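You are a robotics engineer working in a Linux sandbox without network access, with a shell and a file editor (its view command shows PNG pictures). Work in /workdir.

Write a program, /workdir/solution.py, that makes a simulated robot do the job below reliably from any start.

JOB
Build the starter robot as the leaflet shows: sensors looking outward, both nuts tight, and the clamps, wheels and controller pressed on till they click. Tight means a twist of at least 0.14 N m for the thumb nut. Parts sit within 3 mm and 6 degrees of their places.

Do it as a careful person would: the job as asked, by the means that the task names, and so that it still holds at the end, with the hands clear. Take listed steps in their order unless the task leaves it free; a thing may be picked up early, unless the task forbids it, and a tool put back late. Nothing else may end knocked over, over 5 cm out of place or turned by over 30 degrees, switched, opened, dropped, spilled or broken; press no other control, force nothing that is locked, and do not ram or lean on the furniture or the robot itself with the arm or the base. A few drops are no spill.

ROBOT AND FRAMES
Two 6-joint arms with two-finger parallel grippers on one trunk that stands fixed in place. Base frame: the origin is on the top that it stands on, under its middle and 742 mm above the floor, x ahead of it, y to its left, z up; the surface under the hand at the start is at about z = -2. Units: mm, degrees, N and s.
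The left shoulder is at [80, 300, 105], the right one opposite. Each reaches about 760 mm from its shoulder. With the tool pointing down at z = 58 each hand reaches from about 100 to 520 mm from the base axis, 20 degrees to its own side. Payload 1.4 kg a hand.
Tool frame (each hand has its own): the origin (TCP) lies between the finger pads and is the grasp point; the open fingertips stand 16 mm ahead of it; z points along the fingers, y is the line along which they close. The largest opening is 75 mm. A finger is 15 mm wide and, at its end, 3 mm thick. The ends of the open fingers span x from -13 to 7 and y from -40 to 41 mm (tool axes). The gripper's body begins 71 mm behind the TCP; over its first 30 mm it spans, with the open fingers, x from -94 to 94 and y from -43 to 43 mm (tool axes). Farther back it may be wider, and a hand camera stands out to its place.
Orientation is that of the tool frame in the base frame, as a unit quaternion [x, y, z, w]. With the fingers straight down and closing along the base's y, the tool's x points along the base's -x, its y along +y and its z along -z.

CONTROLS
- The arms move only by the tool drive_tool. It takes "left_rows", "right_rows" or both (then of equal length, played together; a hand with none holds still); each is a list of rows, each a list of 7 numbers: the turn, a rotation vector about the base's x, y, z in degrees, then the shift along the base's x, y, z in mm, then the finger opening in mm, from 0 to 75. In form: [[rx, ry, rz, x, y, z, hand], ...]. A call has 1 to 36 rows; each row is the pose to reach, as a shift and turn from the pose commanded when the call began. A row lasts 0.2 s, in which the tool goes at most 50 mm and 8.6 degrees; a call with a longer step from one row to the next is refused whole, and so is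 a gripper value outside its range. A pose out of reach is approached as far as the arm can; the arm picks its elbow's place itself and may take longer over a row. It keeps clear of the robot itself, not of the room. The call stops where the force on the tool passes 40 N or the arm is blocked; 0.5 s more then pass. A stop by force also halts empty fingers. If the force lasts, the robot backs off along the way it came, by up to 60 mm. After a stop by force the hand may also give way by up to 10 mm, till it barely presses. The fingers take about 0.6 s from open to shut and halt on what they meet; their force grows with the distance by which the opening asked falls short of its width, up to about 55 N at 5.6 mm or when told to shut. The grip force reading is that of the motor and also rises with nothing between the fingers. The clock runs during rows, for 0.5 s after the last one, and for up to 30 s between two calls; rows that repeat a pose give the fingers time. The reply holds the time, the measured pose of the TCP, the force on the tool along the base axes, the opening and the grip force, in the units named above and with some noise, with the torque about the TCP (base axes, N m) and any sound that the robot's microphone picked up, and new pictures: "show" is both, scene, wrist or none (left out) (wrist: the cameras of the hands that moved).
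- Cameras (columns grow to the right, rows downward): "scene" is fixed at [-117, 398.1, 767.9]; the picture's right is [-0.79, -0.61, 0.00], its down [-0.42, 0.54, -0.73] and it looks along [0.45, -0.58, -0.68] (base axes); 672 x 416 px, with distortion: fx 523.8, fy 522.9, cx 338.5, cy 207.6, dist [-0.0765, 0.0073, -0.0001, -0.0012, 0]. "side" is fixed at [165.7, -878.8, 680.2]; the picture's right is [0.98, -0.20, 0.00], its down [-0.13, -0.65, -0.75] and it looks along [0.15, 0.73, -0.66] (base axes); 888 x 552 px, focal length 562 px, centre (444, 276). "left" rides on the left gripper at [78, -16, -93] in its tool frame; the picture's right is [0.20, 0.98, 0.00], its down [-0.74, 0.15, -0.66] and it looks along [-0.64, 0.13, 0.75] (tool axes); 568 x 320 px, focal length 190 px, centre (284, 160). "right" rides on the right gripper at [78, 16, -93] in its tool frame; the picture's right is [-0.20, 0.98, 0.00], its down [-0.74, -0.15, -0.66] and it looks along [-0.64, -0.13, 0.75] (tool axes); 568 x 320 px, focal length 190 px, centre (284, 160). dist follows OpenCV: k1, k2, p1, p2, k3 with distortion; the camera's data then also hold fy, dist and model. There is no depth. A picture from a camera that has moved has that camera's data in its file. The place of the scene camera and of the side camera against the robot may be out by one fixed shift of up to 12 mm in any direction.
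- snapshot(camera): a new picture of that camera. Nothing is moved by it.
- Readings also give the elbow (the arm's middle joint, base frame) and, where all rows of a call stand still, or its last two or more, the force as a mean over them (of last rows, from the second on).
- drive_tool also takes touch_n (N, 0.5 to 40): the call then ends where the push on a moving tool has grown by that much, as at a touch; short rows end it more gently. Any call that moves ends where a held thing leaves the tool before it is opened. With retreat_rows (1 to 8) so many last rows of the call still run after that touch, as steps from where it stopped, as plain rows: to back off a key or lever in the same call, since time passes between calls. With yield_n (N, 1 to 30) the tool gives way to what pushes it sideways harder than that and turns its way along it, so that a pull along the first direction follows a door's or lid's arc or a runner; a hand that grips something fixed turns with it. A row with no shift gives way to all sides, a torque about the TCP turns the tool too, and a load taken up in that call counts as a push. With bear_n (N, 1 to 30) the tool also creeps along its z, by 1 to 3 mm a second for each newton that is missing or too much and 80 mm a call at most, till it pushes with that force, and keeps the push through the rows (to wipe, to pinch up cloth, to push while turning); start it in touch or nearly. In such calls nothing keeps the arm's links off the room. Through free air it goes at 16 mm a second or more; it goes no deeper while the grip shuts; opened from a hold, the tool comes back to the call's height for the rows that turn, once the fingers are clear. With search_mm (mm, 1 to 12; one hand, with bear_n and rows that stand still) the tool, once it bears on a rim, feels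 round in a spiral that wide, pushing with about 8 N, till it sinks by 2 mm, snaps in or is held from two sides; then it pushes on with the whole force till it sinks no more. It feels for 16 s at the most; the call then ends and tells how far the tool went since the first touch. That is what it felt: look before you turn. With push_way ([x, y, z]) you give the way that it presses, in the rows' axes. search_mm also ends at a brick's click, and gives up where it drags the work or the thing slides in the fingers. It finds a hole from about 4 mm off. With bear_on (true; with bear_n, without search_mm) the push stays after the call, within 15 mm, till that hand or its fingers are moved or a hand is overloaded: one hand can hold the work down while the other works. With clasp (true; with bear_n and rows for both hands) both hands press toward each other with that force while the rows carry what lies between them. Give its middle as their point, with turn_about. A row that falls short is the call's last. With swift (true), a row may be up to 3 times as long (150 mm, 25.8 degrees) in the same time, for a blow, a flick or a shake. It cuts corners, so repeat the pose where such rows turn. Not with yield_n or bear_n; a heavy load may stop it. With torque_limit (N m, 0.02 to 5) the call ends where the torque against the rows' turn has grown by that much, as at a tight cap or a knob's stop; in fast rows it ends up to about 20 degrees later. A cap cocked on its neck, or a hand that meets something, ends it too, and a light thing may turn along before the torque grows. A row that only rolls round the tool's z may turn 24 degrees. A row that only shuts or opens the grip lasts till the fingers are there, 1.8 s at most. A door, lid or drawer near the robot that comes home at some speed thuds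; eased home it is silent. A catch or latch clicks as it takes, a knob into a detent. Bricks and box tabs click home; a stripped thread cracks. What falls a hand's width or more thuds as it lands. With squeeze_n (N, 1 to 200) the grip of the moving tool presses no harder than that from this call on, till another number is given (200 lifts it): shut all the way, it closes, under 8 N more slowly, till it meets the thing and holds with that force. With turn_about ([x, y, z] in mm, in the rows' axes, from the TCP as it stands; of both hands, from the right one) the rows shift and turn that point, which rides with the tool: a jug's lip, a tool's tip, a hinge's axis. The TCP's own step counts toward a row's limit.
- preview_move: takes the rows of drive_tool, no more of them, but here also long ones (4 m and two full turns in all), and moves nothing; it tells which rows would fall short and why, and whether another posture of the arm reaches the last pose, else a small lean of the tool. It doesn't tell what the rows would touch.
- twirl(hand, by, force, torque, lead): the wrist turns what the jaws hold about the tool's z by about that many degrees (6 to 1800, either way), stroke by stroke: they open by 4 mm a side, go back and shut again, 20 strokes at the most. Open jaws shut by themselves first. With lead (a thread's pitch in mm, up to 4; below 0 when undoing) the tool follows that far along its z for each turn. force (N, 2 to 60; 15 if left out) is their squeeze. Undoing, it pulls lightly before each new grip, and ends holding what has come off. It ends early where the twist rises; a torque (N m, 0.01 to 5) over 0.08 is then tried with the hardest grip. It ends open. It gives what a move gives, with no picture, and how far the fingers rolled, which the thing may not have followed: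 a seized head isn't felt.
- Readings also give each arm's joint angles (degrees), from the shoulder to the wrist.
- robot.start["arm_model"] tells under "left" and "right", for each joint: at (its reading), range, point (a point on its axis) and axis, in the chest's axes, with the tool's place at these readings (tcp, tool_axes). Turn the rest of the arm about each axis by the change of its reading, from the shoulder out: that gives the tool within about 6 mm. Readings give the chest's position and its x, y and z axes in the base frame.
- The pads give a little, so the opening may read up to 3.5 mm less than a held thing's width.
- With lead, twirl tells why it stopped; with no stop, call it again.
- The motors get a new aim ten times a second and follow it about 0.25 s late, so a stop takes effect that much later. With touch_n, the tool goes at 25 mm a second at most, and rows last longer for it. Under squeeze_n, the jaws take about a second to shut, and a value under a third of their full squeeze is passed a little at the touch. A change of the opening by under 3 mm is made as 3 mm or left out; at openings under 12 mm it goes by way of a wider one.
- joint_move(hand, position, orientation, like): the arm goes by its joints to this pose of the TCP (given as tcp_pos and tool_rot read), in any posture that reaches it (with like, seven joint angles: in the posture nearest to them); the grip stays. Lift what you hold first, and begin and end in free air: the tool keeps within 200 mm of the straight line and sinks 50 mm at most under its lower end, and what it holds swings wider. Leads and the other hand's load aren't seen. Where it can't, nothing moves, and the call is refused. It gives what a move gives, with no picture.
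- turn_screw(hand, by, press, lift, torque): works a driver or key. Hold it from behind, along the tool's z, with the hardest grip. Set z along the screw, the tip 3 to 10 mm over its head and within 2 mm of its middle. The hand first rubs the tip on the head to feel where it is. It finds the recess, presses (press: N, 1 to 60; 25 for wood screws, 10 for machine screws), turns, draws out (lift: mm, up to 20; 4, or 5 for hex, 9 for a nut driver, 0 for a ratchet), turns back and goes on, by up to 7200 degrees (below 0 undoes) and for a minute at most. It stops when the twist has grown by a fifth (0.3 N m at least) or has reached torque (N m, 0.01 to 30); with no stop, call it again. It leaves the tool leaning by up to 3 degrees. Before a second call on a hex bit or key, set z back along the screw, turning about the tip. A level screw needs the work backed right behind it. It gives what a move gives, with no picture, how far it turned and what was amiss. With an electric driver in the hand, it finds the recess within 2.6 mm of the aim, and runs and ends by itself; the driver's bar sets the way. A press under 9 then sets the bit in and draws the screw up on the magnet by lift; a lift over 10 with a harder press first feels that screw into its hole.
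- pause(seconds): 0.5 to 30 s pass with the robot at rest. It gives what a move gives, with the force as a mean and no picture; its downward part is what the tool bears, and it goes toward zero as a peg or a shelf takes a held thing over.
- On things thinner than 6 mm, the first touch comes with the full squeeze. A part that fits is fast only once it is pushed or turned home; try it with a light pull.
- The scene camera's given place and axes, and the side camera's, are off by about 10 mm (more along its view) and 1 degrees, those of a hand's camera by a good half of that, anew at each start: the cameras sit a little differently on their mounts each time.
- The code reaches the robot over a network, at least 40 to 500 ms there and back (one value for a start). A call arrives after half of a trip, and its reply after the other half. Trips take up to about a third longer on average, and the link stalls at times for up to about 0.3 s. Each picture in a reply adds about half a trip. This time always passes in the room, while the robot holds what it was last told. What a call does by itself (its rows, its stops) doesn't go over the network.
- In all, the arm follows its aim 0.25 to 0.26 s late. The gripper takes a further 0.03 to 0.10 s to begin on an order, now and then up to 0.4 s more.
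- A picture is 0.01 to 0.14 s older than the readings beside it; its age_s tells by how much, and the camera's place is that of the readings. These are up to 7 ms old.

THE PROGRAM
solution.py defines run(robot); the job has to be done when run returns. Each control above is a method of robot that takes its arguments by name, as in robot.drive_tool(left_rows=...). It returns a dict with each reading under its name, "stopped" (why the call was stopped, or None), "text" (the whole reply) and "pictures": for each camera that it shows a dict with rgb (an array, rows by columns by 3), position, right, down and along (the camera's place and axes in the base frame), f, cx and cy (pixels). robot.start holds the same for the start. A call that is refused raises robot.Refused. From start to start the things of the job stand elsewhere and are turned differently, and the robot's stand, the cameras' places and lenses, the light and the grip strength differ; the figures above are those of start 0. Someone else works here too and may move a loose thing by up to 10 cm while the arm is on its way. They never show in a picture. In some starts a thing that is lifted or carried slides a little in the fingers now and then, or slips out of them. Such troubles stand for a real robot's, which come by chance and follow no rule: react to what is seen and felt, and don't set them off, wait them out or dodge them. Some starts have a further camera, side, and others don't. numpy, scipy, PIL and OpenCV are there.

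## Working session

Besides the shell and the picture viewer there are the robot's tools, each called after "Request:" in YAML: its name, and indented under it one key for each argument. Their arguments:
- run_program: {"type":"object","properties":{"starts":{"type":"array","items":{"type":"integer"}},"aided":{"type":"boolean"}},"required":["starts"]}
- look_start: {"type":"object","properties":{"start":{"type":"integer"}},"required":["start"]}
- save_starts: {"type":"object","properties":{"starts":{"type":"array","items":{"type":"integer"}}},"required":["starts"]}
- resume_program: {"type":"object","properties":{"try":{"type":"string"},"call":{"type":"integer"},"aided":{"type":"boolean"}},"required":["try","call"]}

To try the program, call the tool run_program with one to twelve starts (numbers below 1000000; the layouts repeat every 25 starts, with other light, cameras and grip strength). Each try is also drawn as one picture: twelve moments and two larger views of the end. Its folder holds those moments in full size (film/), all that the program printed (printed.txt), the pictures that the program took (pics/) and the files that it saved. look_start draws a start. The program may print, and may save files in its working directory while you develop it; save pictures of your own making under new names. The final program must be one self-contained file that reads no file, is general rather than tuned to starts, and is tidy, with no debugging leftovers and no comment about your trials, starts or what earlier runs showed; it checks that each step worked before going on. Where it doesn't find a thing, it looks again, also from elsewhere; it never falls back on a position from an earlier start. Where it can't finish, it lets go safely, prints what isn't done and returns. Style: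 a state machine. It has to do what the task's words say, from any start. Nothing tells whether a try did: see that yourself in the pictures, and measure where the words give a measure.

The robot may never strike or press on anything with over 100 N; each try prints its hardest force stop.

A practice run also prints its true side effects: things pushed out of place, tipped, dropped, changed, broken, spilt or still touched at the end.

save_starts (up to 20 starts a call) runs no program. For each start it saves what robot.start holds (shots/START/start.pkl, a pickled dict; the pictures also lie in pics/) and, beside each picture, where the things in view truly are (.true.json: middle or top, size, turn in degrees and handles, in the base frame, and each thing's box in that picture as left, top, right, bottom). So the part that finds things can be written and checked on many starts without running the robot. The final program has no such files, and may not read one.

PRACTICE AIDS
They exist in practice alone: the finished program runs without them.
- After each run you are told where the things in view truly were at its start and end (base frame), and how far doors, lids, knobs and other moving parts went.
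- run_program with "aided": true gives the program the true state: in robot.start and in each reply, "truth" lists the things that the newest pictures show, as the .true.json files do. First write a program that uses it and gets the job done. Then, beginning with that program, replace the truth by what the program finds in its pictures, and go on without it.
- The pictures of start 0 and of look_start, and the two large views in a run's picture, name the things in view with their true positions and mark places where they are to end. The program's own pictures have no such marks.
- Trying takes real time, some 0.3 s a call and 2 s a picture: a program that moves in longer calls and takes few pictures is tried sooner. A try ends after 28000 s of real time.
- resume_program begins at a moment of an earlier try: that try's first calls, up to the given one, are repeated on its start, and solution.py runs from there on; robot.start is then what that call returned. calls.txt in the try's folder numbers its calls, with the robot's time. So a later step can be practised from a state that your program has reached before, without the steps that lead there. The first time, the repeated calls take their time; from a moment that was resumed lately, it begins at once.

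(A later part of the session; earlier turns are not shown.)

```bash
cd /workdir && cat src/h_room.py src/i_eyes.py
```

```text
# ------------------------------------------------------------------ the room that the arms have

HAND_HULL = Solid([box((-92, 13), (-50, 50), (-110, -55), DARK), box((-88, -55), (-45, 45), (-60, -45), DARK),
                   box((55, 97), (-36, 36), (-130, -82), DARK), rod(-44, 0, 36, (-250, -110), DARK, 8)])
HAND_POINTS = HAND_HULL.skeleton(12)
HAND = Kind("hand", 0, Solid(HAND_HULL.pieces + fingers(0).pieces))
LINK = Kind("link", 0, Solid([rod(0, 0, 55, (-45, 45), DARK, 8)]))
FIXTURES = Solid([rod(0, 0, 54, (-9, 52), DARK), rod(0, 0, 43, (52, 108), DARK), rod(-5, 0, 28, (108, 700), DARK),
                  *[rod(*BASE[hand][:2], radius, heights, DARK) for hand in HANDS for radius, heights in ((42, (0, 60)), (55, (60, 170)))]])
FOOTED = Solid(FIXTURES.pieces + [box((14, 106), (BASE[hand][1] - 108, BASE[hand][1] + 108), (-5, 4), DARK) for hand in HANDS])
AMPLE, FAR = 22.0, 33.0
WALLS = np.array([610.0, 200.0])
INWARD = {"left": -1, "right": 1}
DRAWN_IN, TUCKED = (0, 102, 80), (-10, 121, 81)
SCATTER = np.array([18, 15, 15, 12, 8, 30])


def folded(swing, fold=TUCKED, roll=0.0):
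    """The posture in which the shoulder, elbow and wrist take this fold."""
    return np.r_[swing, fold, 0, np.clip(roll, -45, 45)]


def link_points(hand, joints):
    """Points along the middle of an arm, from its shoulder by way of its wrist motor to its camera."""
    frames = joint_frames(hand, joints)
    marks = [*(frame[:3, 3] for frame in frames[1:4]), *carry(frames[4], [(-50, 0, 0), (0, 0, 0)]),
             *carry(frames[-1], [(-50, 0, -70), (0, 0, -25), (55, 0, -95)])]
    return np.vstack([np.linspace(a, b, int(length(b - a) / 35) + 2) for a, b in zip(marks, marks[1:])])


@functools.lru_cache(maxsize=None)
def finger_shape(gap):
    solid = fingers(gap, padded=True)
    return solid, solid.skeleton(3)


def gap_between(one, other, pose):
    """The distance between two (solid, points) pairs, the other at pose in the frame of the one."""
    if length(carry(pose, other[0].middle) - one[0].middle) > one[0].radius + other[0].radius + FAR:
        return FAR
    return min(one[0].distance(carry(pose, other[1]), FAR), other[0].distance(carry(inv(pose), one[1]), FAR))


def paced(postures, spares):
    """Some of the closely spaced postures of a leg: more of them near its ends and where there is little room."""
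    index = 0
    while index < len(postures):
        index += int(np.clip(min(min(spares[index:index + 6]) / 5, 1 + index, (len(postures) - index + 1) / 2), 1, 4))
        yield postures[index - 1]


class Room:
    """The arms and the things, and the free ways among them."""

    def __init__(self, robot):
        self.robot, self.world, self.things, self.clicked = robot, World(), [], False
        self.setbacks, self.slides, self.drags, self.leeway, self.dice = 0, 0, 0, 0, np.random.default_rng(0)
        self.arms = [Arm(hand, self.world, self.call) for hand in HANDS]
        self.take_in(robot.start)

    def take_in(self, reply):
        for arm in self.arms:
            arm.read(reply)
        self.clicked |= bool(re.search("click|snap", str(reply.get("heard"))))
        for arm in self.arms:
            if arm.held and arm.gap < min(arm.grasp.pinch.width - 5, 6):
                raise Lost(arm.held)
        return reply

    def call(self, control, **arguments):
        try:
            return self.take_in(getattr(self.robot, control)(**arguments))
        except self.robot.Refused as refusal:
            raise Trouble(f"{control} was refused: {refusal}")

    def other(self, arm):
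        return self.arms[arm is self.arms[0]]

    def holder(self, thing):
        return next((arm for arm in self.arms if arm.held is thing), None)

    def pose(self, thing):
        arm = self.holder(thing)
        return (arm.tool if arm else self.world.pose(thing.place)) @ thing.offset

    def add(self, kind, rest, pose, spread):
        thing = Thing(kind, self.world.new_place(), rest)
        self.world.put(thing.place, pose @ inv(rest), spread)
        self.things.append(thing)
        return thing

    def obstacles(self, *ignored):
        """The kinds and poses of the things that lie about, and of an arm that is at work."""
        obstacles = [(thing.kind, self.pose(thing)) for thing in self.things if thing not in ignored and not self.holder(thing)]
        obstacles += [(kind, pose @ shift(x, -self.leeway)) for kind, pose in obstacles
                      for x in (-self.leeway, self.leeway) if x and kind.name == "leaflet"]
        for arm in self.arms:
            if arm.busy and arm not in ignored:
                obstacles += [(HAND, arm.tool)] + [(LINK, shift(*point)) for point in link_points(arm.hand, arm.joints)[:-11:2]]
        return obstacles

    def clearance(self, arm, tool, gap, obstacles, load=None):
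        """How many mm the arm has to spare with its tool at this pose; the fingers need none, the rest some."""
        table, back, hand, tips = self.world.table, inv(tool), (HAND_HULL, HAND_POINTS), finger_shape(round(gap))
        hull = carry(tool, HAND_POINTS)
        spare = [AMPLE, carry(tool, tips[0].corners)[:, 2].min() - table, hull[:, 2].min() - table - 3,
                 FIXTURES.distance(np.vstack([hull, carry(tool, tips[0].corners)]), FAR) - 6 + self.setbacks]
        if load:
            spare.append(carry(tool @ load.offset, load.kind.solid.corners)[:, 2].min() - table)
        for kind, pose in obstacles:
            shape, tall = (kind.solid, kind.skeleton), kind.name == "leaflet"
            spare += [gap_between(tips, shape, back @ pose) - 8 * tall, gap_between(hand, shape, back @ pose) - 3 - 8 * tall]
            if tall:
                links = carry(inv(pose), link_points(arm.hand, inverse(arm.hand, tool))[7:-8])
                wall = min((WALLS - links[:, :2]).min() - 45, (WALLS - carry(inv(pose), hull)[:, :2]).min() - 15)
                spare += [kind.solid.distance(links, 80) - 50, max(wall, wall / 3)]
            if load:
                spare.append(gap_between((load.kind.solid, load.kind.skeleton), shape, inv(load.offset) @ back @ pose))
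        return min(spare)

    def raised(self, arm, joints, height):
        """The posture with the tool lifted to this height."""
        pose = forward(arm.hand, joints)
        return np.clip(inverse(arm.hand, shift(z=max(height - pose[2, 3], 0)) @ pose), LOWEST + 4, HIGHEST - 4)

    def detours(self, arm, start, goal):
        """Ever more roundabout lists of postures to pass between two others."""
        yield []
        for drawn_in in ([], *([folded(joints[0], fold, joints[5]) for joints in (start, goal)] for fold in (DRAWN_IN, TUCKED))):
            for height in (85, 110, 140):
                yield [self.raised(arm, start, height), *drawn_in, self.raised(arm, goal, height)]
        for _ in range(200):
            yield [self.raised(arm, joints + (folded(joints[0]) - joints) * self.dice.random() + self.dice.normal(0, SCATTER), 100)
                   for joints in (start, goal)]

    def route(self, arm, goal, gap):
        """Postures that lead to the posture goal through free air, with more room the farther they are from the two ends."""
        start, obstacles, ways = arm.joints, self.obstacles(arm), []

        def spare(joints):
            return self.clearance(arm, self.world.tool(arm.hand, joints), gap, obstacles, arm.held)

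        ends = np.array([forward(arm.hand, joints)[:3, 3] for joints in (start, goal)])
        least = np.array([spare(start), spare(goal)]) - 1
        floor = min(8, *least) - self.setbacks
        for detour in self.detours(arm, start, goal):
            legs = [postures_between(arm.hand, a, b, 11) for a, b in itertools.pairwise([start, *detour, goal])]
            postures = np.vstack(legs)
            spares = list(itertools.takewhile(lambda room: room >= floor, map(spare, postures)))
            if len(spares) == len(postures):
                away = np.array([length(ends - forward(arm.hand, joints)[:3, 3]) for joints in postures])
                wished = np.minimum(least + away / 2, np.maximum(least, 0) + away / 5).min(1).clip(max=18)
                shares = np.split(spares, np.cumsum([len(leg) for leg in legs]))
                ways.append(((wished - spares).max(), [joints for leg in zip(legs, shares) for joints in paced(*leg)]))
                ways.sort(key=lambda way: way[0])
                if ways[0][0] < len(ways):
                    break
        if not ways:
            raise Trouble(f"the {arm.hand} arm has no free way")
        return ways[0][1] + [goal]

    def travel(self, arm, goal, opening=None, **options):
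        """Takes the arm to the posture goal; the other arm first gets out of its way, unless it is at work."""
        postures = self.route(arm, goal, max(arm.gap, opening or 0))
        if not self.other(arm).busy:
            self.make_way(self.other(arm), np.vstack([link_points(arm.hand, joints) for joints in postures]))
        return self.follow(arm, postures, opening, **options)

    def make_way(self, arm, swept):
        """Folds the arm and swings it aside if it is near these points."""
        def distance(joints):
            return length(link_points(arm.hand, joints)[:, None] - swept).min()

        aside = [folded(swing * INWARD[arm.hand], fold) for fold in (TUCKED, DRAWN_IN) for swing in sorted(range(-120, 106, 15), key=abs)]
        for joints in sorted([arm.joints, *aside], key=lambda joints: -min(distance(joints), 215)):
            if distance(joints) > 180 and joints is arm.joints:
                return
            if distance(joints) > 180 and self.clearance(arm, self.world.tool(arm.hand, joints), arm.gap, self.obstacles(arm)) > 5:
                with contextlib.suppress(Trouble):
                    self.follow(arm, self.route(arm, joints, arm.gap))
                    return
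        raise Trouble(f"the {arm.hand} arm cannot get out of the way")

    def follow(self, arm, postures, opening=None, **options):
        """Plays the postures, and goes on after a row that fell a little short."""
        goal = postures[-1]
        for _ in range(5):
            reply = arm.play(postures + [goal] * ("show" in options), opening, **options)
            misses = np.abs(np.subtract(postures, arm.joints)).max(1)
            if reply["stopped"] or "meet" in reply["text"]:
                break
            if misses[-1] < 5 or length(apart(forward(arm.hand, arm.joints), forward(arm.hand, goal))) < 12:
                arm.free_lag = arm.lag
                return reply
            postures = postures[misses.argmin() + 1:] or [goal]
        raise Trouble(f"the {arm.hand} arm did not arrive")


# ------------------------------------------------------------------ keeping track of things with the hand cameras

SEEN, WELL_SEEN = 0.3, 0.5
NUDGES = np.array([(0, 0, 0), (2, 2, 2), (7, 7, 5)])
SLIPS = np.array([(0.7, 1.5, 0.8, 0.5, 0.6, 0.5, 1), (0.7, 1.5, 0.8, 2, 0.6, 2, 5), (2, 10, 2, 3, 0.6, 3, 5)])


class Watcher(Room):
    def find_mount(self, arm, pictures):
        """Finds how the camera sits on the hand from the fingers in (picture, gap, up) triples."""
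        usual = pose = inv(MOUNTS[arm.hand])
        firmness = 1 / np.array([0.4, 0.4, 0.4, 3, 3, 7]) ** 2
        for reach, blur in ((24, 10), (20, 8), (14, 5), (10, 3), (6, 2), (4, 1), (3, 0.6)):
            matches = [Match(picture, [(fingers(gap), pose), (housing(arm.hand, gap), pose)], 0, up, reach)
                       for picture, gap, up in pictures]
            for _ in range(4):
                back = restep(inv(pose))
                weight, pull = (np.mean(terms, 0) for terms in zip(*[match.pull(pose, blur) for match in matches]))
                pose = pose @ to_pose(np.linalg.solve(weight + (back.T * firmness) @ back,
                                                      pull + back.T @ (firmness * to_step(usual @ inv(pose)))))
        arm.mount = inv(pose)

    def in_view(self, arm, picture, farthest):
        """The things that the picture should show, the largest first."""
        sizes = {}
        for thing in self.things:
            middle = carry(inv(arm.camera) @ self.pose(thing), thing.kind.solid.middle)
            size = thing.kind.solid.radius / max(middle[2], 1) * picture.f
            if middle[2] > 30 and length(middle) < farthest + thing.kind.solid.radius and picture.holds(picture.project(middle), -size / 2):
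                sizes[thing] = size
        return sorted(sizes, key=sizes.get, reverse=True)

    def scene(self, arm, things):
        view, hand, other = inv(arm.camera), inv(arm.mount), self.other(arm)
        return ([(thing.kind.solid, view @ self.pose(thing)) for thing in things] +
                [(fingers(arm.gap), hand), (housing(arm.hand, arm.gap), hand)] + [(fingers(other.gap), view @ other.tool)] * other.busy)

    def sighting(self, arm, picture, things, thing, doubts, enough=WELL_SEEN):
        """Fits a thing under ever wider doubts till it is well seen; gives the best fit and the index of its doubt."""
        scene, which, best = self.scene(arm, things), things.index(thing), (Sighting(SAME), 0)
        for index, doubt in enumerate(doubts):
            seen = sight(picture, scene, which, arm.camera[2, :3], doubt + shape_doubt(*scene[which]), gloss=0.6)
            if seen.count > 15 and seen.support > 1.15 * best[0].support:
                best = seen, index
            if best[0].support > enough:
                break
        return best

    def track(self, arm, picture, things, thing, nudges):
        """Fits a thing on the table where it is expected, or else as if nudged, and learns from it; gives its support."""
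        slopes = self.world.slopes(arm.hand, arm.joints, thing.place, self.pose(thing))
        doubt, own = slopes @ self.world.cov @ slopes.T, slopes[:, thing.place]
        seen, index = self.sighting(arm, picture, things, thing, [2 * doubt + own * nudge ** 2 @ own.T for nudge in nudges])
        if seen.support > SEEN:
            self.world.loosen(thing.place, nudges[index])
            self.world.learn(slopes, seen.weight, seen.pull)
        return seen.support

    def track_held(self, arm, picture, things):
        """Fits the thing in the fingers, which may have slid, most of all up or down; gives its support."""
        thing, up = arm.held, np.r_[0, 0, 0, arm.tool[2, :3] * (1, 0, 1)]
        thing.offset = arm.first_hold
        ways = restep(shift(z=-PAD) @ thing.offset) @ np.c_[np.eye(6), up]
        doubts = [ways * spread ** 2 @ ways.T for spread in SLIPS]
        seen, index = self.sighting(arm, picture, things, thing, doubts, SEEN)
        if seen.support > SEEN:
            thing.offset = thing.offset @ to_pose(seen.step(thing.kind.solid, doubts[index]))
        return seen.support

    def track_fitted(self, arm, picture, things, thing):
        """Fits a part in its seat, out of which it may stand; gives its support."""
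        way = np.r_[0, 0, 0, thing.seat.way @ thing.offset[:3, :3]]
        doubt = np.diag([1, 1, 1, 0.1, 0.1, 0.1]) + 3 ** 2 * np.outer(way, way)
        seen, _ = self.sighting(arm, picture, things, thing, [doubt])
        if seen.support > SEEN:
            thing.offset = thing.offset @ to_pose(way * (way @ seen.step(thing.kind.solid, doubt)))
        return seen.support

    def faces_about(self, arm, picture, thing):
        """Whether a close picture shows that a part on the table faces the other way: a wheel by its spokes, others by their edges."""
        things, solid = self.in_view(arm, picture, 300), thing.kind.solid
        scene, index, up = self.scene(arm, things), things.index(thing), arm.camera[2, :3]
        pose = scene[index][1]
        if solid is WHEEL:
            side = unit(inv(pose)[:3, 3] - solid.middle)[0]
            hub = picture.project(carry(pose, HUB * (np.sign(side), 1, 1)))
            red = tones(np.maximum(picture.sample(hub[None])[0], 0))[render(scene, picture.rays(hub), up)[0] == index, 1]
            return abs(side) > 0.3 and len(red) > 30 and (np.ptp(np.percentile(red, (30, 92))) > 0.15) != (side > 0)
        doubt, supports = np.diag([0.5, 0.5, 25, 9, 9, 2]) + shape_doubt(solid, pose), []
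        for guess in (pose, pose @ thing.kind.about_turn):
            scene[index] = solid, guess
            supports.append(sight(picture, scene, index, up, doubt, gloss=0.6).support)
        return thing.kind.turned(thing.kind.about_turn) > 90 and supports[1] > max(1.25 * supports[0], SEEN)

    def turn_about(self, thing):
        """Takes it that a part on the table faces the other way."""
        pose, offset = self.pose(thing) @ thing.kind.about_turn, thing.offset @ thing.kind.about_turn
        thing.offset = min(thing.kind.rests, key=lambda rest: length((offset @ inv(rest))[2] * (20, 20, 20, 1) - (0, 0, 20, 0)))
        self.world.put(thing.place, pose @ inv(thing.offset), 2)

    def look(self, arm, reply, *wanted):
        """Takes in the picture of a reply; gives the support of each thing that it tried."""
        picture = Picture(reply["pictures"][arm.hand])
        things = self.in_view(arm, picture, 300)
        loose = [thing for thing in things if thing.kind.pinches and not thing.seat and not self.holder(thing) and thing not in wanted]
        supports = {thing: self.track_fitted(arm, picture, things, thing) if thing.seat else
                    self.track(arm, picture, things, thing, NUDGES if thing in wanted else NUDGES[:1])
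                    for thing in [*wanted, *loose[:3]] if thing in things and not self.holder(thing)}
        for chassis, deck in itertools.product(wanted, things):
            if chassis.kind.solid is CHASSIS and deck.kind.solid is DECK and deck.home:
                nudges = NUDGES[:1] if supports.get(chassis, 0) > SEEN else NUDGES
                supports[chassis] = max(supports.get(chassis, 0), self.track(arm, picture, things, deck, nudges))
        if arm.held in things:
            supports[arm.held] = self.track_held(arm, picture, things)
        return collections.defaultdict(float, supports)
```

```bash
cd /workdir && cat src/j_plans.py
```

```text
# ------------------------------------------------------------------ choosing arms, grasps and places

LOOSE, HOVER = 3.0, 50.0
RELAY_COST = 12.0
FOOTPRINT = np.vstack([np.linspace(a, b, 9) for a, b in itertools.pairwise(
    [(30, -60, 0), (46, -44, 0), (59, 8, 0), (59, 48, 0), (46, 60, 0), (0, 60, 0), (-46, 60, 0), (-59, 48, 0), (-59, 8, 0), (-46, -44, 0), (-30, -60, 0), (30, -60, 0)])])
ELBOW_ROOM = np.vstack([FOOTPRINT[::5], [(x, y, 0) for x in (-80, 80) for y in (5, 28, 50)]])
HULL_CORNERS = HAND_HULL.corners[ConvexHull(HAND_HULL.corners).vertices]


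@dataclass(eq=False)
class Stance:
    """How an arm holds a part at a station: the grasp, the twin of the part that it is taken on, and the fingers' opening."""
    station: "Station"
    arm: Arm
    grasp: Grasp
    twin: np.ndarray
    gap: float
    cost: float = 0.0


class Station:
    """A pose of a part and the ways in which the arms can hold it there; their room is checked when they are asked for."""

    def __init__(self, room, kind, pose, obstacles, cost=0.0, seat=None, rest=None, lies=None):
        self.room, self.kind, self.pose, self.obstacles, self.checked = room, kind, pose, obstacles, {}
        self.seat, self.rest, self.lies = seat, rest, lies
        self.tools = (pose @ np.array(kind.twins))[None] @ np.array([grasp.tool for grasp in kind.grasps])[:, None]
        self.hovers, self.way_in = self.tools @ shift(z=-HOVER), shift(z=12)
        lean = np.arccos(np.clip(-self.tools[..., 2, 2], -1, 1)) / RAD
        cost = cost + (lean / (11 if seat else kind.easy_tilt)) ** 2 + np.array([grasp.pinch.cost / 2 for grasp in kind.grasps])[:, None]
        cost = cost + room.dice.uniform(0, 4 * room.setbacks, cost.shape)
        if seat:
            chassis = pose @ inv(seat.pose)
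            self.hovers = shift(*chassis[:3, :3] @ seat.way * (seat.entry + 3) + (0, 0, 25)) @ self.tools
            self.tools = shift(*chassis[:3, :3] @ seat.way * seat.short) @ self.tools
            self.way_in = shift(*chassis[:3, :3] @ seat.way * (seat.entry + 7 - seat.short))
            flat_view = np.maximum(0.72 - self.tools[..., 2, :3] @ (0.6, 0, -0.8), 0) * seat.way[2]
            cost = cost + 1 - self.tools[..., :2, 0] @ unit(chassis[:2, 3] - pose[:2, 3]) + (flat_view / 0.05) ** 2
        height = (self.tools[..., 2, :3] @ HULL_CORNERS.T).min(-1) + self.tools[..., 2, 3] - room.world.table
        self.costs = []
        for arm in room.arms:
            off = room.world.state[FIRST[arm.hand] + OFFSETS]
            spare = np.minimum(*(joint_room(inverse(arm.hand, tools) - off) for tools in (self.tools, self.hovers)))
            crowded = np.maximum(320 - length(pose[:2, 3] - BASE[room.other(arm).hand][:2]), 0) / 6
            self.costs.append(np.where((spare > 4) & (lean < (3 if seat and seat.hold == "thread" else 62)) & (height > 2), cost + crowded + np.maximum(16 - spare, 0) ** 2 / 40, np.inf))
        self.bounds = np.min(self.costs, axis=2)

    def surcharge(self, costs):
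        """Adds to what each arm's stances cost."""
        self.costs = [old + new for old, new in zip(self.costs, costs)]
        self.bounds = np.min(self.costs, axis=2)

    def best(self, side, index):
        """The cheapest stance with room for this arm and grasp, or None."""
        if (side, index) not in self.checked:
            arm, grasp, costs = self.room.arms[side], self.kind.grasps[index], self.costs[side][index]
            pinch, best = grasp.pinch, None
            rooms = {LOOSE: 0} if self.seat else {pinch.room: 0, pinch.room / 2: pinch.room / 2}
            for twin, (room, extra) in itertools.product(np.argsort(costs), rooms.items()):
                if costs[twin] + extra >= (best.cost if best else np.inf):
                    continue
                tool, hover = self.room.over_floor(self.tools[index, twin], pinch), self.hovers[index, twin]
                spare = AMPLE if tool[2, 3] - self.tools[index, twin, 2, 3] < 5 else -1
                for pose in (tool, between(tool, hover, 0.3), hover, self.way_in @ tool):
                    spare = min(spare, self.room.clearance(arm, pose, pinch.width + room, self.obstacles)) if spare > -1 else spare
                cost = costs[twin] + extra + 6 * max(1.5 - spare, 0)
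                if spare > (-0.5 if self.seat else 0.5) and cost < (best.cost if best else np.inf):
                    best = Stance(self, arm, grasp, self.kind.twins[twin], pinch.width + room, cost)
            self.checked[side, index] = best
            self.bounds[side, index] = best.cost if best else np.inf
        return self.checked[side, index]


class InHand:
    """Stands for the station of a part that an arm holds already."""

    def __init__(self, arm):
        self.bounds = np.full((len(HANDS), len(arm.held.kind.grasps)), np.inf)
        misses = [length(to_step(arm.held.offset @ grasp.tool)) for grasp in arm.held.kind.grasps]
        key = HANDS.index(arm.hand), np.argmin(misses)
        self.bounds[key], self.checked = 0, {key: Stance(self, arm, arm.grasp, SAME, 0)}

    def best(self, side, index):
        return self.checked[side, index]


def carry_costs(heres, theres):
    """The least that it can cost to carry a part from each of some stations to each of others."""
    bounds = np.array([there.bounds for there in theres]).reshape(len(theres), -1)
    return np.array([(here.bounds.ravel() + bounds).min(1) for here in heres])


def settle(here, there):
    """The two stances that seem cheapest for a carry, or None if they had yet to be checked."""
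    key = np.unravel_index((here.bounds + there.bounds).argmin(), here.bounds.shape)
    if key in here.checked and key in there.checked:
        return here.best(*key), there.best(*key)
    if here.best(*key):
        there.best(*key)
    return None


def first_carry(starts, goals, relays=(), stops=0):
    """The cost and the first two stances of the cheapest way from a start to a goal with so many stops at relays."""
    legs = list(zip([starts] + [[take for _, take in relays]] * stops, [[put for put, _ in relays]] * stops + [goals]))
    while starts and goals and (relays or not stops):
        totals, sources = np.zeros(len(starts)), []
        for heres, theres in legs:
            costs = totals[:, None] + carry_costs(heres, theres)
            totals = costs.min(0)
            sources.append(costs.argmin(0))
        if np.isinf(totals.min()):
            break
        index, carries = totals.argmin(), []
        for (heres, theres), source in zip(legs[::-1], sources[::-1]):
            carries.append(settle(heres[source[index]], theres[index]))
            index = source[index]
        if all(carries):
            return totals.min(), carries[-1]
    return np.inf, None


def awkwardness(chassis):
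    """How badly the chassis stands for one hand to work on its rear while the other holds its front."""
    rear, front, costs = carry(chassis, (0, 45, 0))[:2], carry(chassis, (0, -17, 0))[:2], []
    for worker, helper in itertools.permutations(BASE[hand][:2] for hand in HANDS):
        strains = np.maximum(np.abs([length(rear - worker) - 320, length(front - helper) - 440]) - (60, 90), 0) / 25
        facing = np.arccos(np.clip(unit(front - rear) @ unit(unit(helper - front) + unit(rear - worker)), -1, 1)) / RAD
        costs.append(strains @ strains + (facing / 20) ** 2)
    return min(costs)


class Planner(Surveyor):
    @property
    def chassis(self):
        return self.all_of(KINDS["chassis"])[0]

    def over_floor(self, tool, pinch):
        """The tool's pose, raised as far as its fingertips need to clear the floor of the pinch."""
        lowest = carry(tool, finger_shape(round(pinch.gap))[0].corners)[:, 2].min()
        return shift(z=max(self.world.table + pinch.floor - lowest, 0)) @ tool

    def room_at(self, points, *ignored):
        """How far each of these points on the table is from the nearest thing."""
        outlines = [carry(pose, kind.skeleton) for kind, pose in self.obstacles(*ignored)]
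        outlines += [FOOTED.skeleton(15), CELLS[self.unexplained() > 0.25]]
        behind = carry(inv(self.pose(self.leaflet)), points)[:, 1] > -30
        return KDTree(np.vstack(outlines)[:, :2]).query(points[:, :2])[0] * (self.kit_area(points) > 0.4) * ~behind

    def free_spots(self, kind, *ignored):
        """Roomy places that were seen to be bare and that one arm or both reach well, each with a cost."""
        room = self.room_at(CELLS, *ignored) - kind.solid.radius
        strain = [(np.maximum(np.abs(length(CELLS[:, :2] - BASE[hand][:2]) - 330) - 70, 0) / 50) ** 2 for hand in HANDS]
        cost = np.where(room > 18, (np.maximum(70 - room, 0) / 25) ** 2 + 30 * np.maximum(0.8 - self.shown, 0), np.inf)
        cost += length(CELLS - self.middle(self.chassis)) / 150
        spots = {}
        for wanted in (*strain, sum(strain)):
            total = cost + wanted
            for _ in range(3):
                spots[total.argmin()] = cost[total.argmin()]
                total = np.where(length(CELLS - CELLS[total.argmin()]) < 60, np.inf, total)
        return [(CELLS[index], cost) for index, cost in spots.items()]

    def relays(self, kind, *ignored):
        """Pairs of stations at which a part can be put down, if need be leaning so that it tips upright, and taken again."""
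        obstacles, pairs = self.obstacles(*ignored), []
        for ((x, y, _), cost), (rest, leans) in itertools.product(self.free_spots(kind, *ignored), kind.stands()):
            for yaw in np.arange(0, kind.period(rest), 45):
                lies = shift(x, y, self.world.table) @ turn(z=yaw) @ rest
                take = Station(self, kind, lies, obstacles)
                for lean in leans:
                    pose = lies @ turn(*lean)
                    pose = shift(z=self.world.table - carry(pose, kind.solid.corners)[:, 2].min()) @ pose
                    pairs.append((Station(self, kind, pose, obstacles, RELAY_COST + cost + (length(lean) / 9) ** 2, rest=rest, lies=lies), take))
        return pairs

    def seat_stations(self, seats):
        """The stations of those seats to which nothing on the table bars the way."""
        chassis, others = self.pose(self.chassis), self.obstacles(self.chassis, *self.fitted)

        def free(seat):
            poses = [chassis @ shift(*np.multiply(seat.way, height)) @ seat.pose for height in (2, seat.entry, seat.entry + 9)]
            return all(gap_between((seat.kind.solid, seat.kind.skeleton), (kind.solid, kind.skeleton), inv(pose) @ other) > 4
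                       for pose in poses for kind, other in others)

        return [Station(self, seat.kind, chassis @ seat.pose, self.obstacles(), seat=seat) for seat in seats if free(seat)]

    def plan_slide(self):
        """The part by which to slide the chassis over the table to a handier pose, and the stances at both ends."""
        handle = next((thing for thing in self.fitted if thing.kind is KINDS["deck"]), self.chassis)
        built, start = [self.chassis, *self.fitted], self.pose(self.chassis)
        offset, steps = inv(start) @ self.pose(handle), np.arange(-150, 151, 15)
        moves = [(shift(x, y) @ start @ turn(z=yaw), np.hypot(x, y) / 60 + abs(yaw) / 90)
                 for x in steps for y in steps for yaw in range(-105, 106, 15) if np.hypot(x, y) + abs(yaw) >= 30]
        rooms = self.room_at(np.vstack([carry(pose, ELBOW_ROOM) for pose, _ in moves]), *built).reshape(len(moves), -1).min(1)
        costs = [cost + awkwardness(pose) + max(25 - room, 0) ** 2 / 30 for (pose, cost), room in zip(moves, rooms)]
        moves = [(costs[index], moves[index][0]) for index in np.argsort(costs)]
        moves = moves[:200] + moves[200:3000:6]
        swept = [carry(between(start, pose, share), FOOTPRINT) for _, pose in moves for share in np.linspace(0, 1, 9)]
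        rooms = self.room_at(np.reshape(swept, (-1, 3)), *built).reshape(-1, 9, len(FOOTPRINT)).min(2)
        tight = np.maximum(np.minimum(rooms[:, 0], 16) - rooms.min(1), 0) ** 2 / 12 + 4 * (rooms[:, 1:] < 4).sum(1) ** 2
        obstacles = self.obstacles(*built)
        goals = [Station(self, handle.kind, moves[index][1] @ offset, obstacles, moves[index][0] + tight[index])
                 for index in np.argsort([cost for cost, _ in moves] + tight)[:120]]
        here = Station(self, handle.kind, start @ offset, self.obstacles(handle))
        here.surcharge([np.inf if arm.held else 0 for arm in self.arms])
        stances = first_carry([here], goals)[1]
        if not stances:
            raise Trouble("the chassis cannot be brought to a handier place")
        log("slide", stances[0].arm.hand, apart(start, stances[1].station.pose @ inv(offset)), round(awkwardness(start)), round(awkwardness(stances[1].station.pose @ inv(offset))), round(stances[1].cost))
        return handle, *stances

    def stance_at(self, kind, pose, *ignored):
        """The best stance for taking hold of a part at this pose."""
        station = Station(self, kind, pose, self.obstacles(*ignored))
        stances = first_carry([station], [station])[1]
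        if not stances:
            raise Awkward(f"no hand gets at the {kind.name}")
        return stances[0]

    def plan_drag(self, thing):
        """The stance in which to set the fingertips on a part that no hand can take, and the step by which to draw it."""
        points, obstacles = carry(self.pose(thing), thing.kind.skeleton), self.obstacles(thing)
        tops = points[points[:, 2] > points[:, 2].max() - 1]
        station = Station(self, PAW, shift(*tops[length(tops - tops.mean(0)).argmin()]), obstacles)
        stances = first_carry([station], [station])[1]
        if not stances:
            raise Trouble(f"the {thing.kind.name} is out of reach")
        arm, tool, middle = stances[0].arm, station.pose @ stances[0].twin @ stances[0].grasp.tool, self.middle(thing)

        def cost(step):
            over = middle[None] + step + (0, 0, 100)
            tall = min(FIXTURES.distance(over, 150), LEAFLET.distance(carry(inv(self.pose(self.leaflet)), over), 150))
            rooms = self.room_at(np.vstack(np.linspace(points, points + step, 6)), thing).reshape(6, -1).min(1)
            blocked = min(joint_room(arm.joints_for(shift(*step) @ tool)) - 3, self.clearance(arm, shift(*step) @ tool, 0, obstacles)) < 0
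            return max(length(over[0] - BASE[arm.hand]), 500) - tall - min(rooms[-1], 25) + 3 * np.maximum(6 - rooms, 0).sum() + 500 * blocked

        return stances[0], min((carry(turn(z=angle), (reach, 0, 0)) for angle in range(0, 360, 15) for reach in (22, 42)), key=cost)

    def plan_rest(self, arm):
        """The stance in which to put down what an arm holds."""
        stances = first_carry([InHand(arm)], [put for put, _ in self.relays(arm.held.kind)])[1]
        if not stances:
            raise Trouble(f"there is no place to put the {arm.held.kind.name}")
        return stances[1]

    def plan(self, seats):
        """The part to take next for one of these seats, and the stances to take it and to put it."""
        kind = seats[0].kind
        starts = ({InHand(arm): arm.held for arm in self.arms if arm.held} or
                  {Station(self, kind, self.pose(thing), self.obstacles(thing), 5 * (not thing.sure)): thing
                   for thing in self.all_of(kind) if self.loose(thing)})
        goals, relays = self.seat_stations(seats), None
        if not first_carry(goals, goals)[1]:
            raise Awkward(f"no hand gets at the place of the {kind.name}")
        cost, stances = first_carry(list(starts), goals)
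        for stops in (1, 2, 3):
            if cost > (RELAY_COST + 8) * stops ** 2:
                relays = relays or self.relays(kind)
                cost, stances = min((cost, stances), first_carry(list(starts), goals, relays, stops), key=lambda way: way[0])
        if not stances:
            thing = max(starts.values(), key=lambda thing: thing.belief)
            raise Trouble(f"the {kind.name} cannot be brought to its place") if self.holder(thing) else Unhandy(thing)
        log("plan", kind.name, round(cost), stances[0].arm.hand, self.middle(starts[stances[0].station])[:2], stances[1].station.pose[:2, 3], tilts(stances))
        return starts[stances[0].station], *stances
```

```bash
cd /workdir && cat src/k_skills.py
```

```text
# ------------------------------------------------------------------ taking, setting down and fitting parts

HARDEST, HOME, CREEP = 32.0, 1.7, 1.0


def scatter(count):
    """The points of a spiral that fills the plane evenly, from its middle out."""
    return np.sqrt(count) * np.cos(2.4 * count + np.array([0, np.pi / 2, 0]))


class Handler(Planner):
    aside = np.zeros(3)

    def watch(self, arm, reply, thing, first=False):
        """Takes in a picture that has to show the thing, and what the arm holds."""
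        supports = self.look(arm, reply, thing)
        if first and thing is not self.chassis and supports[thing] and self.faces_about(arm, Picture(reply["pictures"][arm.hand]), thing):
            self.turn_about(thing)
            raise Trouble(f"the {thing.kind.name} faces the other way")
        for wanted in (arm.held, thing):
            if wanted and supports[wanted] < SEEN * (0.5 if wanted is arm.held else 1):
                raise Lost(wanted)
        return supports

    def straddle(self, thing, stance, pose):
        """Brings the open fingers round the pinch of a stance at a pose in the frame of a thing."""
        arm, pinch = stance.arm, stance.grasp.pinch

        def tool(back):
            return self.over_floor(self.pose(thing) @ pose @ stance.twin @ stance.grasp.tool, pinch) @ shift(z=-back)

        self.watch(arm, self.travel(arm, arm.posture(tool(HOVER)), stance.gap, show="wrist"), thing, first=True)
        self.watch(arm, arm.move(tool(30), 12, show="wrist"), thing)
        arm.settle(tool(22), 2.5)
        self.watch(arm, arm.move(tool(11), 5, show="wrist"), thing)
        if not arm.settle(tool(CREEP)) < 6:
            raise Trouble(f"something keeps the fingers from the {thing.kind.name}")

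    def pick(self, thing, stance):
        arm, pinch = stance.arm, stance.grasp.pinch
        self.straddle(thing, stance, SAME)
        self.look(arm, arm.grip(pinch.width + 5, show="wrist"), thing)
        arm.grip(0, squeeze_n=30)
        if arm.gap > pinch.width + 3:
            arm.grip(stance.gap)
            arm.settle(shift(z=3.5) @ arm.tool)
            arm.grip(0)
        pads = shift(z=-PAD) @ inv(arm.tool) @ self.pose(thing) @ stance.twin @ stance.grasp.tool @ shift(z=PAD)
        if not -4 < arm.gap - pinch.width < 2:
            arm.grip(stance.gap)
            raise Lost(thing)
        self.odd *= 1 - around(self.middle(thing), 25)
        if thing.kind.name + " stand" in KINDS and thing.offset is SAME:
            self.things.append(Thing(KINDS[thing.kind.name + " stand"], thing.place, SAME))
        pads = to_pose(to_step(pads) * (0, 1, 0, 1, 0, 1))
        arm.held, arm.grasp, thing.place = thing, stance.grasp, None
        arm.first_hold = thing.offset = shift(z=PAD) @ pads @ shift(z=-PAD) @ inv(stance.grasp.tool)
        arm.move(shift(z=12) @ arm.tool @ shift(z=-3), 5)
        self.watch(arm, arm.move(shift(z=10) @ arm.tool @ shift(z=-25), show="wrist"), thing)
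        log(" picked", round(arm.gap - pinch.width, 1), to_step(thing.offset @ stance.grasp.tool))

    def release(self, arm, width):
        """Opens the fingers as far as leaves them the most room on both their sides."""
        arm.held, obstacles = None, self.obstacles(arm.held)
        gap = max(np.ceil(width + np.arange(1.2, 10)),
                  key=lambda gap: min(self.clearance(arm, arm.tool, gap, obstacles), (gap - width) / 2) - abs(gap - width - 5) / 50)
        arm.grip(gap)
        log(" release", gap - width, round(arm.gap - gap, 1))
        if arm.gap < gap - 1:
            self.work_loose(arm, width)

    def work_loose(self, arm, width):
        """Frees fingers that have opened against something: tries smaller openings till the chassis stays behind as they rise."""
        start, play = arm.tool, arm.gap - width
        for share in (0.7, 0.95, 0.4):
            arm.grip(0)
            before = self.touch_look(arm, arm.grip(width + 0.2 + share * play, show="wrist"))[self.chassis]
            if self.touch_look(arm, arm.move(start @ shift(z=-13), 4, show="wrist"))[self.chassis] >= 0.75 * before:
                return
            arm.move(start, 4)

    def set_down(self, thing, stance):
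        """Puts the held part on the table at a station."""
        arm, station = stance.arm, stance.station

        def tool(height):
            return shift(z=height) @ station.pose @ stance.twin @ inv(thing.offset)

        def height():
            return carry(self.pose(thing), thing.kind.solid.corners)[:, 2].min() - self.world.table

        self.watch(arm, self.travel(arm, arm.joints_for(tool(40)), show="wrist"), thing)
        self.watch(arm, arm.move(tool(9), 10, show="wrist"), thing)
        arm.move(tool(4), 3)
        lag = arm.lag
        arm.move(shift(z=-height() - 4) @ arm.tool, 2.5)
        arm.ease((lag + arm.lag) / 2)
        log(" set", round(height(), 1))
        if height() > 4:
            self.odd += (self.shown + 1) * around(self.middle(thing), 15)
            raise Trouble(f"something lies where the {thing.kind.name} was to be put")
        lies = shift(*self.middle(thing) - carry(station.lies, thing.kind.solid.middle)) @ station.lies
        self.release(arm, stance.grasp.pinch.width)
        thing.place, thing.offset = self.world.new_place(), station.rest
        self.world.put(thing.place, lies @ inv(station.rest), (3, 3, 4))
        self.upset.add(thing.kind)
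        arm.ease(lag)
        self.watch(arm, self.withdraw(arm), thing)

    def slide(self, handle, here, there):
        """Slides the chassis over the table by a part of it."""
        arm, start, pinch = here.arm, self.pose(self.chassis), here.grasp.pinch
        offset = inv(start) @ here.station.pose
        self.straddle(self.chassis, here, offset)
        arm.grip(0, squeeze_n=20)
        start, goal, lag = self.pose(self.chassis), there.station.pose @ inv(offset), arm.lag
        hold, count = inv(start) @ arm.tool, int(np.abs(apart(start, goal)).max() / 4) + 2
        postures = [arm.joints_for(between(start, goal, share) @ hold) for share in np.linspace(0, 1, count)]
        arm.send([joints + lag + arm.strain(joints, self.world.tool(arm.hand, joints)[:3, 3], (0, 0, -2)) for joints in postures])
        self.world.put(self.chassis.place, arm.tool @ inv(hold), (3, 3, 4))
        self.release(arm, max(arm.gap + 1, pinch.width))
        arm.ease(lag)
        self.watch(arm, self.withdraw(arm), self.chassis)

    def drag(self, thing, stance, step):
        """Draws a part over the table with the shut fingertips on its top."""
        arm = stance.arm
        self.straddle(thing, stance, inv(self.pose(thing)) @ stance.station.pose)
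        lag, start = arm.lag, arm.tool
        arm.move(shift(z=-7) @ start, 2.5)
        arm.ease(lag + arm.strain(arm.joints, self.middle(thing), (0, 0, -3.5)))
        arm.play(arm.line(shift(*step) @ arm.tool, 4))
        self.world.put(thing.place, shift(*apart(start, arm.tool)[3:]) @ self.world.pose(thing.place), (4, 4, 12))
        self.upset.add(thing.kind)
        arm.ease(lag)
        log(" dragged", step, apart(start, arm.tool)[3:])
        self.watch(arm, arm.move(shift(z=25) @ arm.tool @ shift(z=-20), 8, show="wrist"), thing)

    def aim(self, seat, height, snuggle=-1.0):
        """The shift of a part that is so far short of its seat, and so far toward a wall that guides it in."""
        return np.dot((height, snuggle), (seat.way, seat.wall)) + np.cross(seat.way, self.aside)

    def seat_tool(self, thing, stance, *shortfall):
        """The tool's pose with the held part short of its seat."""
        seat = stance.station.seat
        return self.pose(self.chassis) @ shift(*self.aim(seat, *shortfall)) @ seat.pose @ stance.twin @ inv(thing.offset)

    def seat_error(self, thing, stance):
        """The turn and shift of the held part from its seat, in the chassis' axes."""
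        middle = shift(*thing.kind.solid.middle)
        return apart(stance.station.seat.pose @ stance.twin @ middle, inv(self.pose(self.chassis)) @ self.pose(thing) @ middle)

    def seat_height(self, thing, stance):
        return self.seat_error(thing, stance)[3:] @ stance.station.seat.way

    def line_up(self, thing, stance):
        """Brings the held part to just short of where it meets its seat."""
        arm, seat = stance.arm, stance.station.seat
        for height in (9, 4.5, 1.8, 4, 1.8, 4, 1.8)[bool(self.aside.any()):]:
            self.watch(arm, arm.move(self.seat_tool(thing, stance, seat.entry + height), 6, show="wrist"), self.chassis)
            miss = self.seat_error(thing, stance)[3:] - self.aim(seat, seat.entry)
            if height < 2 and length(np.cross(miss, seat.way)) < 0.8:
                break
        if length(miss) > 7:
            raise Awkward(f"something is in the way of the {thing.kind.name}")
        log(" above", self.seat_error(thing, stance), truth(self, thing, stance))

    def touch_look(self, arm, reply, *fitted):
        """Takes in a picture after a touch that may have shifted the chassis."""
        self.world.loosen(self.chassis.place, 1.5)
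        return self.look(arm, reply, self.chassis, *fitted)

    def sink(self, thing, stance, lag):
        """Lets the held part into its seat as far as it goes under a light push; gives how far it has yet to go."""
        arm, seat, before = stance.arm, stance.station.seat, np.inf
        while seat.snug - 1 < (height := self.seat_height(thing, stance)) < before - 1:
            snuggle = -1 if height > seat.entry - 1.3 else 2.5 * (height > seat.snug + 0.5)
            before, postures = height, arm.line(self.seat_tool(thing, stance, min(height, seat.entry + 1) - 5, snuggle), 2)
            self.touch_look(arm, arm.send(np.add(postures + postures[-1:], lag), show="wrist"))
            log("  in", self.seat_error(thing, stance), arm.force, truth(self, thing, stance))
        return height

    def felt_miss(self, thing, stance):
        """The shift from its seat of a held part that rests on a rim, whose height tells how far it is from the camera."""
        arm, seat, axes = stance.arm, stance.station.seat, self.pose(self.chassis)[:3, :3]
        ray = unit(self.middle(thing) - arm.camera[:3, 3]) @ axes
        ray *= ray @ seat.way / ((ray @ seat.way) ** 2 + 0.1)
        rise = np.clip(min(np.subtract((*seat.rims, seat.snug), self.seat_height(thing, stance)), key=abs), -4, 4)
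        slight = np.clip(rise, -1.3, 1.3)
        if abs(rise) < 4:
            step = shift(*(rise - slight) * axes @ ray @ arm.tool[:3, :3])
            arm.first_hold, thing.offset = step @ arm.first_hold, step @ thing.offset
        return self.seat_error(thing, stance)[3:] + slight * ray * (abs(rise) < 4)

    def sweep(self, thing, stance, count):
        """Slides the held part, which rests on a rim, across the middle of its seat, each time a little differently."""
        arm, seat, start, axes = stance.arm, stance.station.seat, stance.arm.tool, self.pose(self.chassis)[:3, :3]
        miss = self.felt_miss(thing, stance) + 0.3 * scatter(count + 0.1)
        across = axes @ (np.cross(seat.way, np.cross(seat.way, miss)) + np.sign(seat.entry - 1.3 - miss @ seat.way) * np.multiply(seat.wall, 1.5))
        for _ in range(9):
            arm.play(arm.line(shift(*unit(across) * 2.2) @ arm.tool, 1.2))
            if apart(start, arm.tool)[3:] @ unit(across) > length(across) + 0.9:
                break
        log("  wiggled", self.seat_error(thing, stance), arm.force, truth(self, thing, stance))

    def press(self, arm, seat, lag, force):
        """Presses down with about this force and lets off again; gives the force to try next."""
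        foot, before = carry(self.pose(self.chassis), seat.foot), arm.tool
        arm.ease(lag + arm.strain(arm.joints, foot, self.pose(self.chassis)[:3, :3] @ seat.push * force))
        felt = length(arm.force)
        reply = arm.ease(lag, show="wrist")
        dragged = (carry(arm.tool @ inv(before), foot) - foot)[:2]
        if length(dragged) > 3:
            self.world.put(self.chassis.place, shift(*dragged) @ self.pose(self.chassis), 2)
        self.touch_look(arm, reply)
        return min(force * min(1.35, HARDEST / (felt + 1)), 1.15 * HARDEST)

    def insert(self, thing, stance, attempt):
        """Feels the held part into its seat and presses it, if it is pressed from above; gives whether it is in."""
        arm, seat = stance.arm, stance.station.seat
        lag, force, presses = arm.lag, 15 if seat.snug else 6, 0
        for count in range(7):
            height = self.sink(thing, stance, lag)
            if not seat.short and height < seat.snug + 2.5:
                harder = self.press(arm, seat, lag, force)
                log("  pushed", self.seat_error(thing, stance), round(force), truth(self, thing, stance))
                height = self.seat_height(thing, stance)
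                thing.home = self.clicked if seat.hold else height < HOME
                if height < seat.snug + 1.2:
                    force, presses = harder, presses + 1
            if thing.home or presses == seat.presses or count > 1 + presses or (seat.short and height < self.deepest(thing, stance) + 1.2):
                break
            self.sweep(thing, stance, count + 2 * attempt)
        arm.ease(lag)
        return thing.home or height < self.deepest(thing, stance) + 1.5 + attempt * (not seat.snug)

    def deepest(self, thing, stance):
        """How far short of its seat the held part is when it binds, or when the fingers meet what is built."""
        arm, seat, built = stance.arm, stance.station.seat, [(part.kind, self.pose(part)) for part in self.fitted]
        return next((height for height in np.arange(seat.snug, seat.snug + 4, 0.5)
                     if self.clearance(arm, self.seat_tool(thing, stance, height), arm.gap, built) > -0.5), seat.snug)

    def withdraw(self, arm):
        """Draws the opened fingers out of the work."""
        goal = arm.tool @ shift(z=-45)
        reply = arm.move(goal, 8, show="wrist")
        return arm.move(goal, 8, show="wrist") if reply["stopped"] else reply

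    def fit(self, thing, stance):
        """Puts the held part into its seat and lets go."""
        arm, seat = stance.arm, stance.station.seat
        self.clicked, self.aside = False, np.zeros(3)
        hover = shift(z=25) @ self.seat_tool(thing, stance, seat.entry + 3)
        self.watch(arm, self.travel(arm, arm.joints_for(hover), show="wrist"), self.chassis)
        for attempt in range(6):
            self.aside = 0.6 * scatter(attempt) * (-1) ** self.setbacks
            self.line_up(thing, stance)
            if attempt == 5:
                raise Trouble(f"the {thing.kind.name} does not go in")
            if self.insert(thing, stance, attempt):
                break
        height = 0 if thing.home else self.seat_height(thing, stance)
        self.release(arm, stance.grasp.pinch.width)
        thing.place, thing.offset, thing.seat = self.chassis.place, shift(*np.multiply(seat.way, height)) @ seat.pose, seat
        thing.tries = 0
        self.fitted.append(thing)
        self.inspect(arm, thing)

    def inspect(self, arm, thing):
        """Draws the hand off a fitted part and sees whether that is in its seat, and how deep."""
        support, thing.tries = self.touch_look(arm, self.withdraw(arm), thing)[thing], thing.tries + 1
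        if not thing.seat.hold and support > SEEN:
            thing.home = abs(thing.proud) < HOME + (1.5 if thing.home else 0.2 + 0.3 * thing.tries)
        elif thing.seat.hold in ("hooks", "shaft", "click"):
            thing.home = self.clicked or (thing.tries > 3 and support > SEEN and abs(thing.proud) < 1)
        log(" fitted", thing.kind.name, thing.home, round(thing.proud, 1), round(support, 2), truth(self, thing))
        if thing.home:
            thing.offset = thing.seat.pose
        elif support < SEEN / 2 and thing.tries > 2:
            raise Lost(thing)
```

```bash
cd /workdir && cat d.py | head -30; python3 d.py 043_start4 0 60 | cut -c1-220 | head -40; cat off.py
```

```text
# d.py RUN [a b] : dbg lines, twist lines packed
import sys,re,glob
run=sorted(glob.glob(f'/workdir/runs/{sys.argv[1]}*'))[0]; a,b=map(int,sys.argv[2:4]) if len(sys.argv)>3 else (0,99999)
for l in open(run+'/dbg.txt'):
    n=int(l.split()[0]); w=l.split()
    if not a<=n<=b or len(w)<2: continue
    if w[1]=='twist': print(f"t{w[2]}/{float(w[3])*100:.0f}",end=' ')
    elif w[1].startswith('T['): print(re.sub(r'\s+',' ',' '.join(w[1:])),end='; ') if '-t' in sys.argv else 0
    elif 'the torque grew' in l: print('Q',end=' ')
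    else: print(re.sub(r'\s+',' ',l)[:170])
9 leaflet [505.3 87. ] -128 220 
10 leaflet [516.6 88.4] -128 226 
12 leaflet [550.8 84.5] -132 273 
18 leaflet [547.4 92.8] -131 453 
18 plan motor 6 left [313.7 82.6] [401.1 217.6] [0, 0] 
18 TROUBLE Trouble('the right arm cannot get out of the way') [('take', 2409), ('pick', 1963), ('straddle', 1954), ('travel', 1098)] 
18 plan motor 11 left [313.7 82.6] [401.1 217.6] [0, 0] 
18 TROUBLE Trouble('the right arm cannot get out of the way') [('take', 2409), ('pick', 1963), ('straddle', 1954), ('travel', 1098)] 
18 plan motor 11 left [313.7 82.6] [401.1 217.6] [0, 0] 
18 TROUBLE Trouble('the right arm cannot get out of the way') [('take', 2409), ('pick', 1963), ('straddle', 1954), ('travel', 1098)] 
18 plan motor 12 left [313.7 82.6] [401.1 217.6] [0, 0] 
18 TROUBLE Trouble('the right arm cannot get out of the way') [('take', 2409), ('pick', 1963), ('straddle', 1954), ('travel', 1098)] 
18 plan motor 12 left [313.7 82.6] [401.1 217.6] [0, 0] 
18 TROUBLE Trouble('the right arm cannot get out of the way') [('take', 2409), ('pick', 1963), ('straddle', 1954), ('travel', 1098)] 
18 plan motor 21 left [313.7 82.6] [434.6 183.2] [0, 0] 
18 TROUBLE Trouble('the right arm cannot get out of the way') [('take', 2409), ('pick', 1963), ('straddle', 1954), ('travel', 1098)] 
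18 plan motor 15 left [313.7 82.6] [401.1 217.6] [0, 0] 
18 TROUBLE Trouble('the right arm cannot get out of the way') [('take', 2409), ('pick', 1963), ('straddle', 1954), ('travel', 1098)] 
18 plan motor 27 left [426.1 296.2] [401.1 217.6] [0, 0] 
27 picked -1.3 [ 0.1 -0. -0.1 -0.6 0. 1.6] 
33 above [ 0.1 -0.1 -0.2 -0.9 -0.1 12. ] T[391, 179, 20]-47/0 [-1 -1 12]/90 
34 in [ 0.3 -0.3 -0. -0.5 0.3 8.3] [0. 0.6 0.8] T[391, 179, 20]-47/0 [ 0 -1 9]/91 
35 in [ 0.5 -0.5 -0.1 -0.2 0.5 7. ] [-0.5 -0.5 0.4] T[391, 179, 20]-47/0 [ 0 -1 7]/91 
36 in [ 0.4 -0.2 0.5 0.4 -0.1 5. ] [-0.4 0.2 -0.6] T[391, 178, 20]-48/0 [ 0 -2 5]/90 
37 in [ 0.5 -0.1 0.3 -0. 0.6 3.9] [-0.4 0.3 0.7] T[391, 177, 20]-48/0 [ 0 -1 4]/90 
38 in [ 0.5 -0.1 0.1 0. 0.8 3.4] [-1.6 1.6 0.9] T[391, 175, 20]-47/0 [0 0 3]/90 
40 pushed [ 0.5 0.3 0.1 -0. 0.8 0. ] 15 T[391, 175, 20]-47/0 [0 0 0]/90 
42 release 5.700000000000003 -0.1 
43 fitted motor True -0.3 0.61 T[391, 174, 20]-47/0 [0 0 0]/90 
43 plan motor 9 left [307. 87.5] [426.6 183.9] [-11, -11] 
43 TROUBLE Trouble('the right arm cannot get out of the way') [('take', 2409), ('pick', 1963), ('straddle', 1954), ('travel', 1098)] 
43 plan motor 10 left [307. 87.5] [426.6 183.9] [0, 0] 
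43 TROUBLE Trouble('the right arm cannot get out of the way') [('take', 2409), ('pick', 1963), ('straddle', 1954), ('travel', 1098)] 
43 plan motor 19 left [307. 87.5] [426.6 183.9] [-11, -11] 
43 TROUBLE Trouble('the right arm cannot get out of the way') [('take', 2409), ('pick', 1963), ('straddle', 1954), ('travel', 1098)] 
43 plan motor 18 left [307. 87.5] [426.6 183.9] [-11, -11] 
43 TROUBLE Trouble('the right arm cannot get out of the way') [('take', 2409), ('pick', 1963), ('straddle', 1954), ('travel', 1098)] 
43 plan motor 26 left [307. 87.5] [426.6 183.9] [0, 0] 
43 TROUBLE Trouble('the right arm cannot get out of the way') [('take', 2409), ('pick', 1963), ('straddle', 1954), ('travel', 1098)] 
43 plan motor 19 left [307. 87.5] [426.6 183.9] [-11, -11] 
# offline restore: from off import *; w,L=at('039_start12',33)
from t_sv import *
import t_sv
def at(run,n=None):
    d,L=newlog(run); t_sv.REC=Rec(Fake(full(d,L,0))); w=Builder(t_sv.REC)
    ns=sorted(int(re.findall(r'_(\d+).pkl',f)[0]) for f in glob.glob(d+'/state_*.pkl')); n=max(k for k in ns if n is None or k<=n)
    w.take_in(L[n][2]); restore(w,pickle.load(open(f'{d}/state_{n}.pkl','rb'))); return w,L
def show(w):
    print('; '.join(f"{t.kind.name} {w.middle(t)[:2].round().astype(int).tolist()} {yaw_of(w.pose(t)):.0f}{'' if t.sure or not w.loose(t) else '?'}{'' if t.offset is SAME else '*'}" for t in w.things if not t.seat))
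import tl,time
tl.log=lambda *a:print(*a); tl.tilts=tilts
def why(w,arm,T,gap=14,obs=None,load=None):
    b=w.clearance(arm,T,gap,[],load); return round(float(b),1),[(ob[0].name,round(float(v),1)) for ob in (w.obstacles() if obs is None else obs) if (v:=w.clearance(arm,T,gap,[ob],load))<min(b,3)]
def whys(w,s,k=6):
    for side in (0,1):
      c=s.costs[side]
      for j in np.argsort(c.ravel())[:k]:
        i,tw=np.unravel_index(j,c.shape); p=s.kind.grasps[i].pinch; tool=w.over_floor(s.tools[i,tw],p)
        if np.isfinite(c[i,tw]): print(side,round(c[i,tw],1),p.width,tool[:3,2],round(tool[2,3]-s.tools[i,tw,2,3],1),[why(w,w.arms[side],T,p.width+3 if s.seat else p.gap,s.obstacles) for T in (tool,s.hovers[i,tw])])
```

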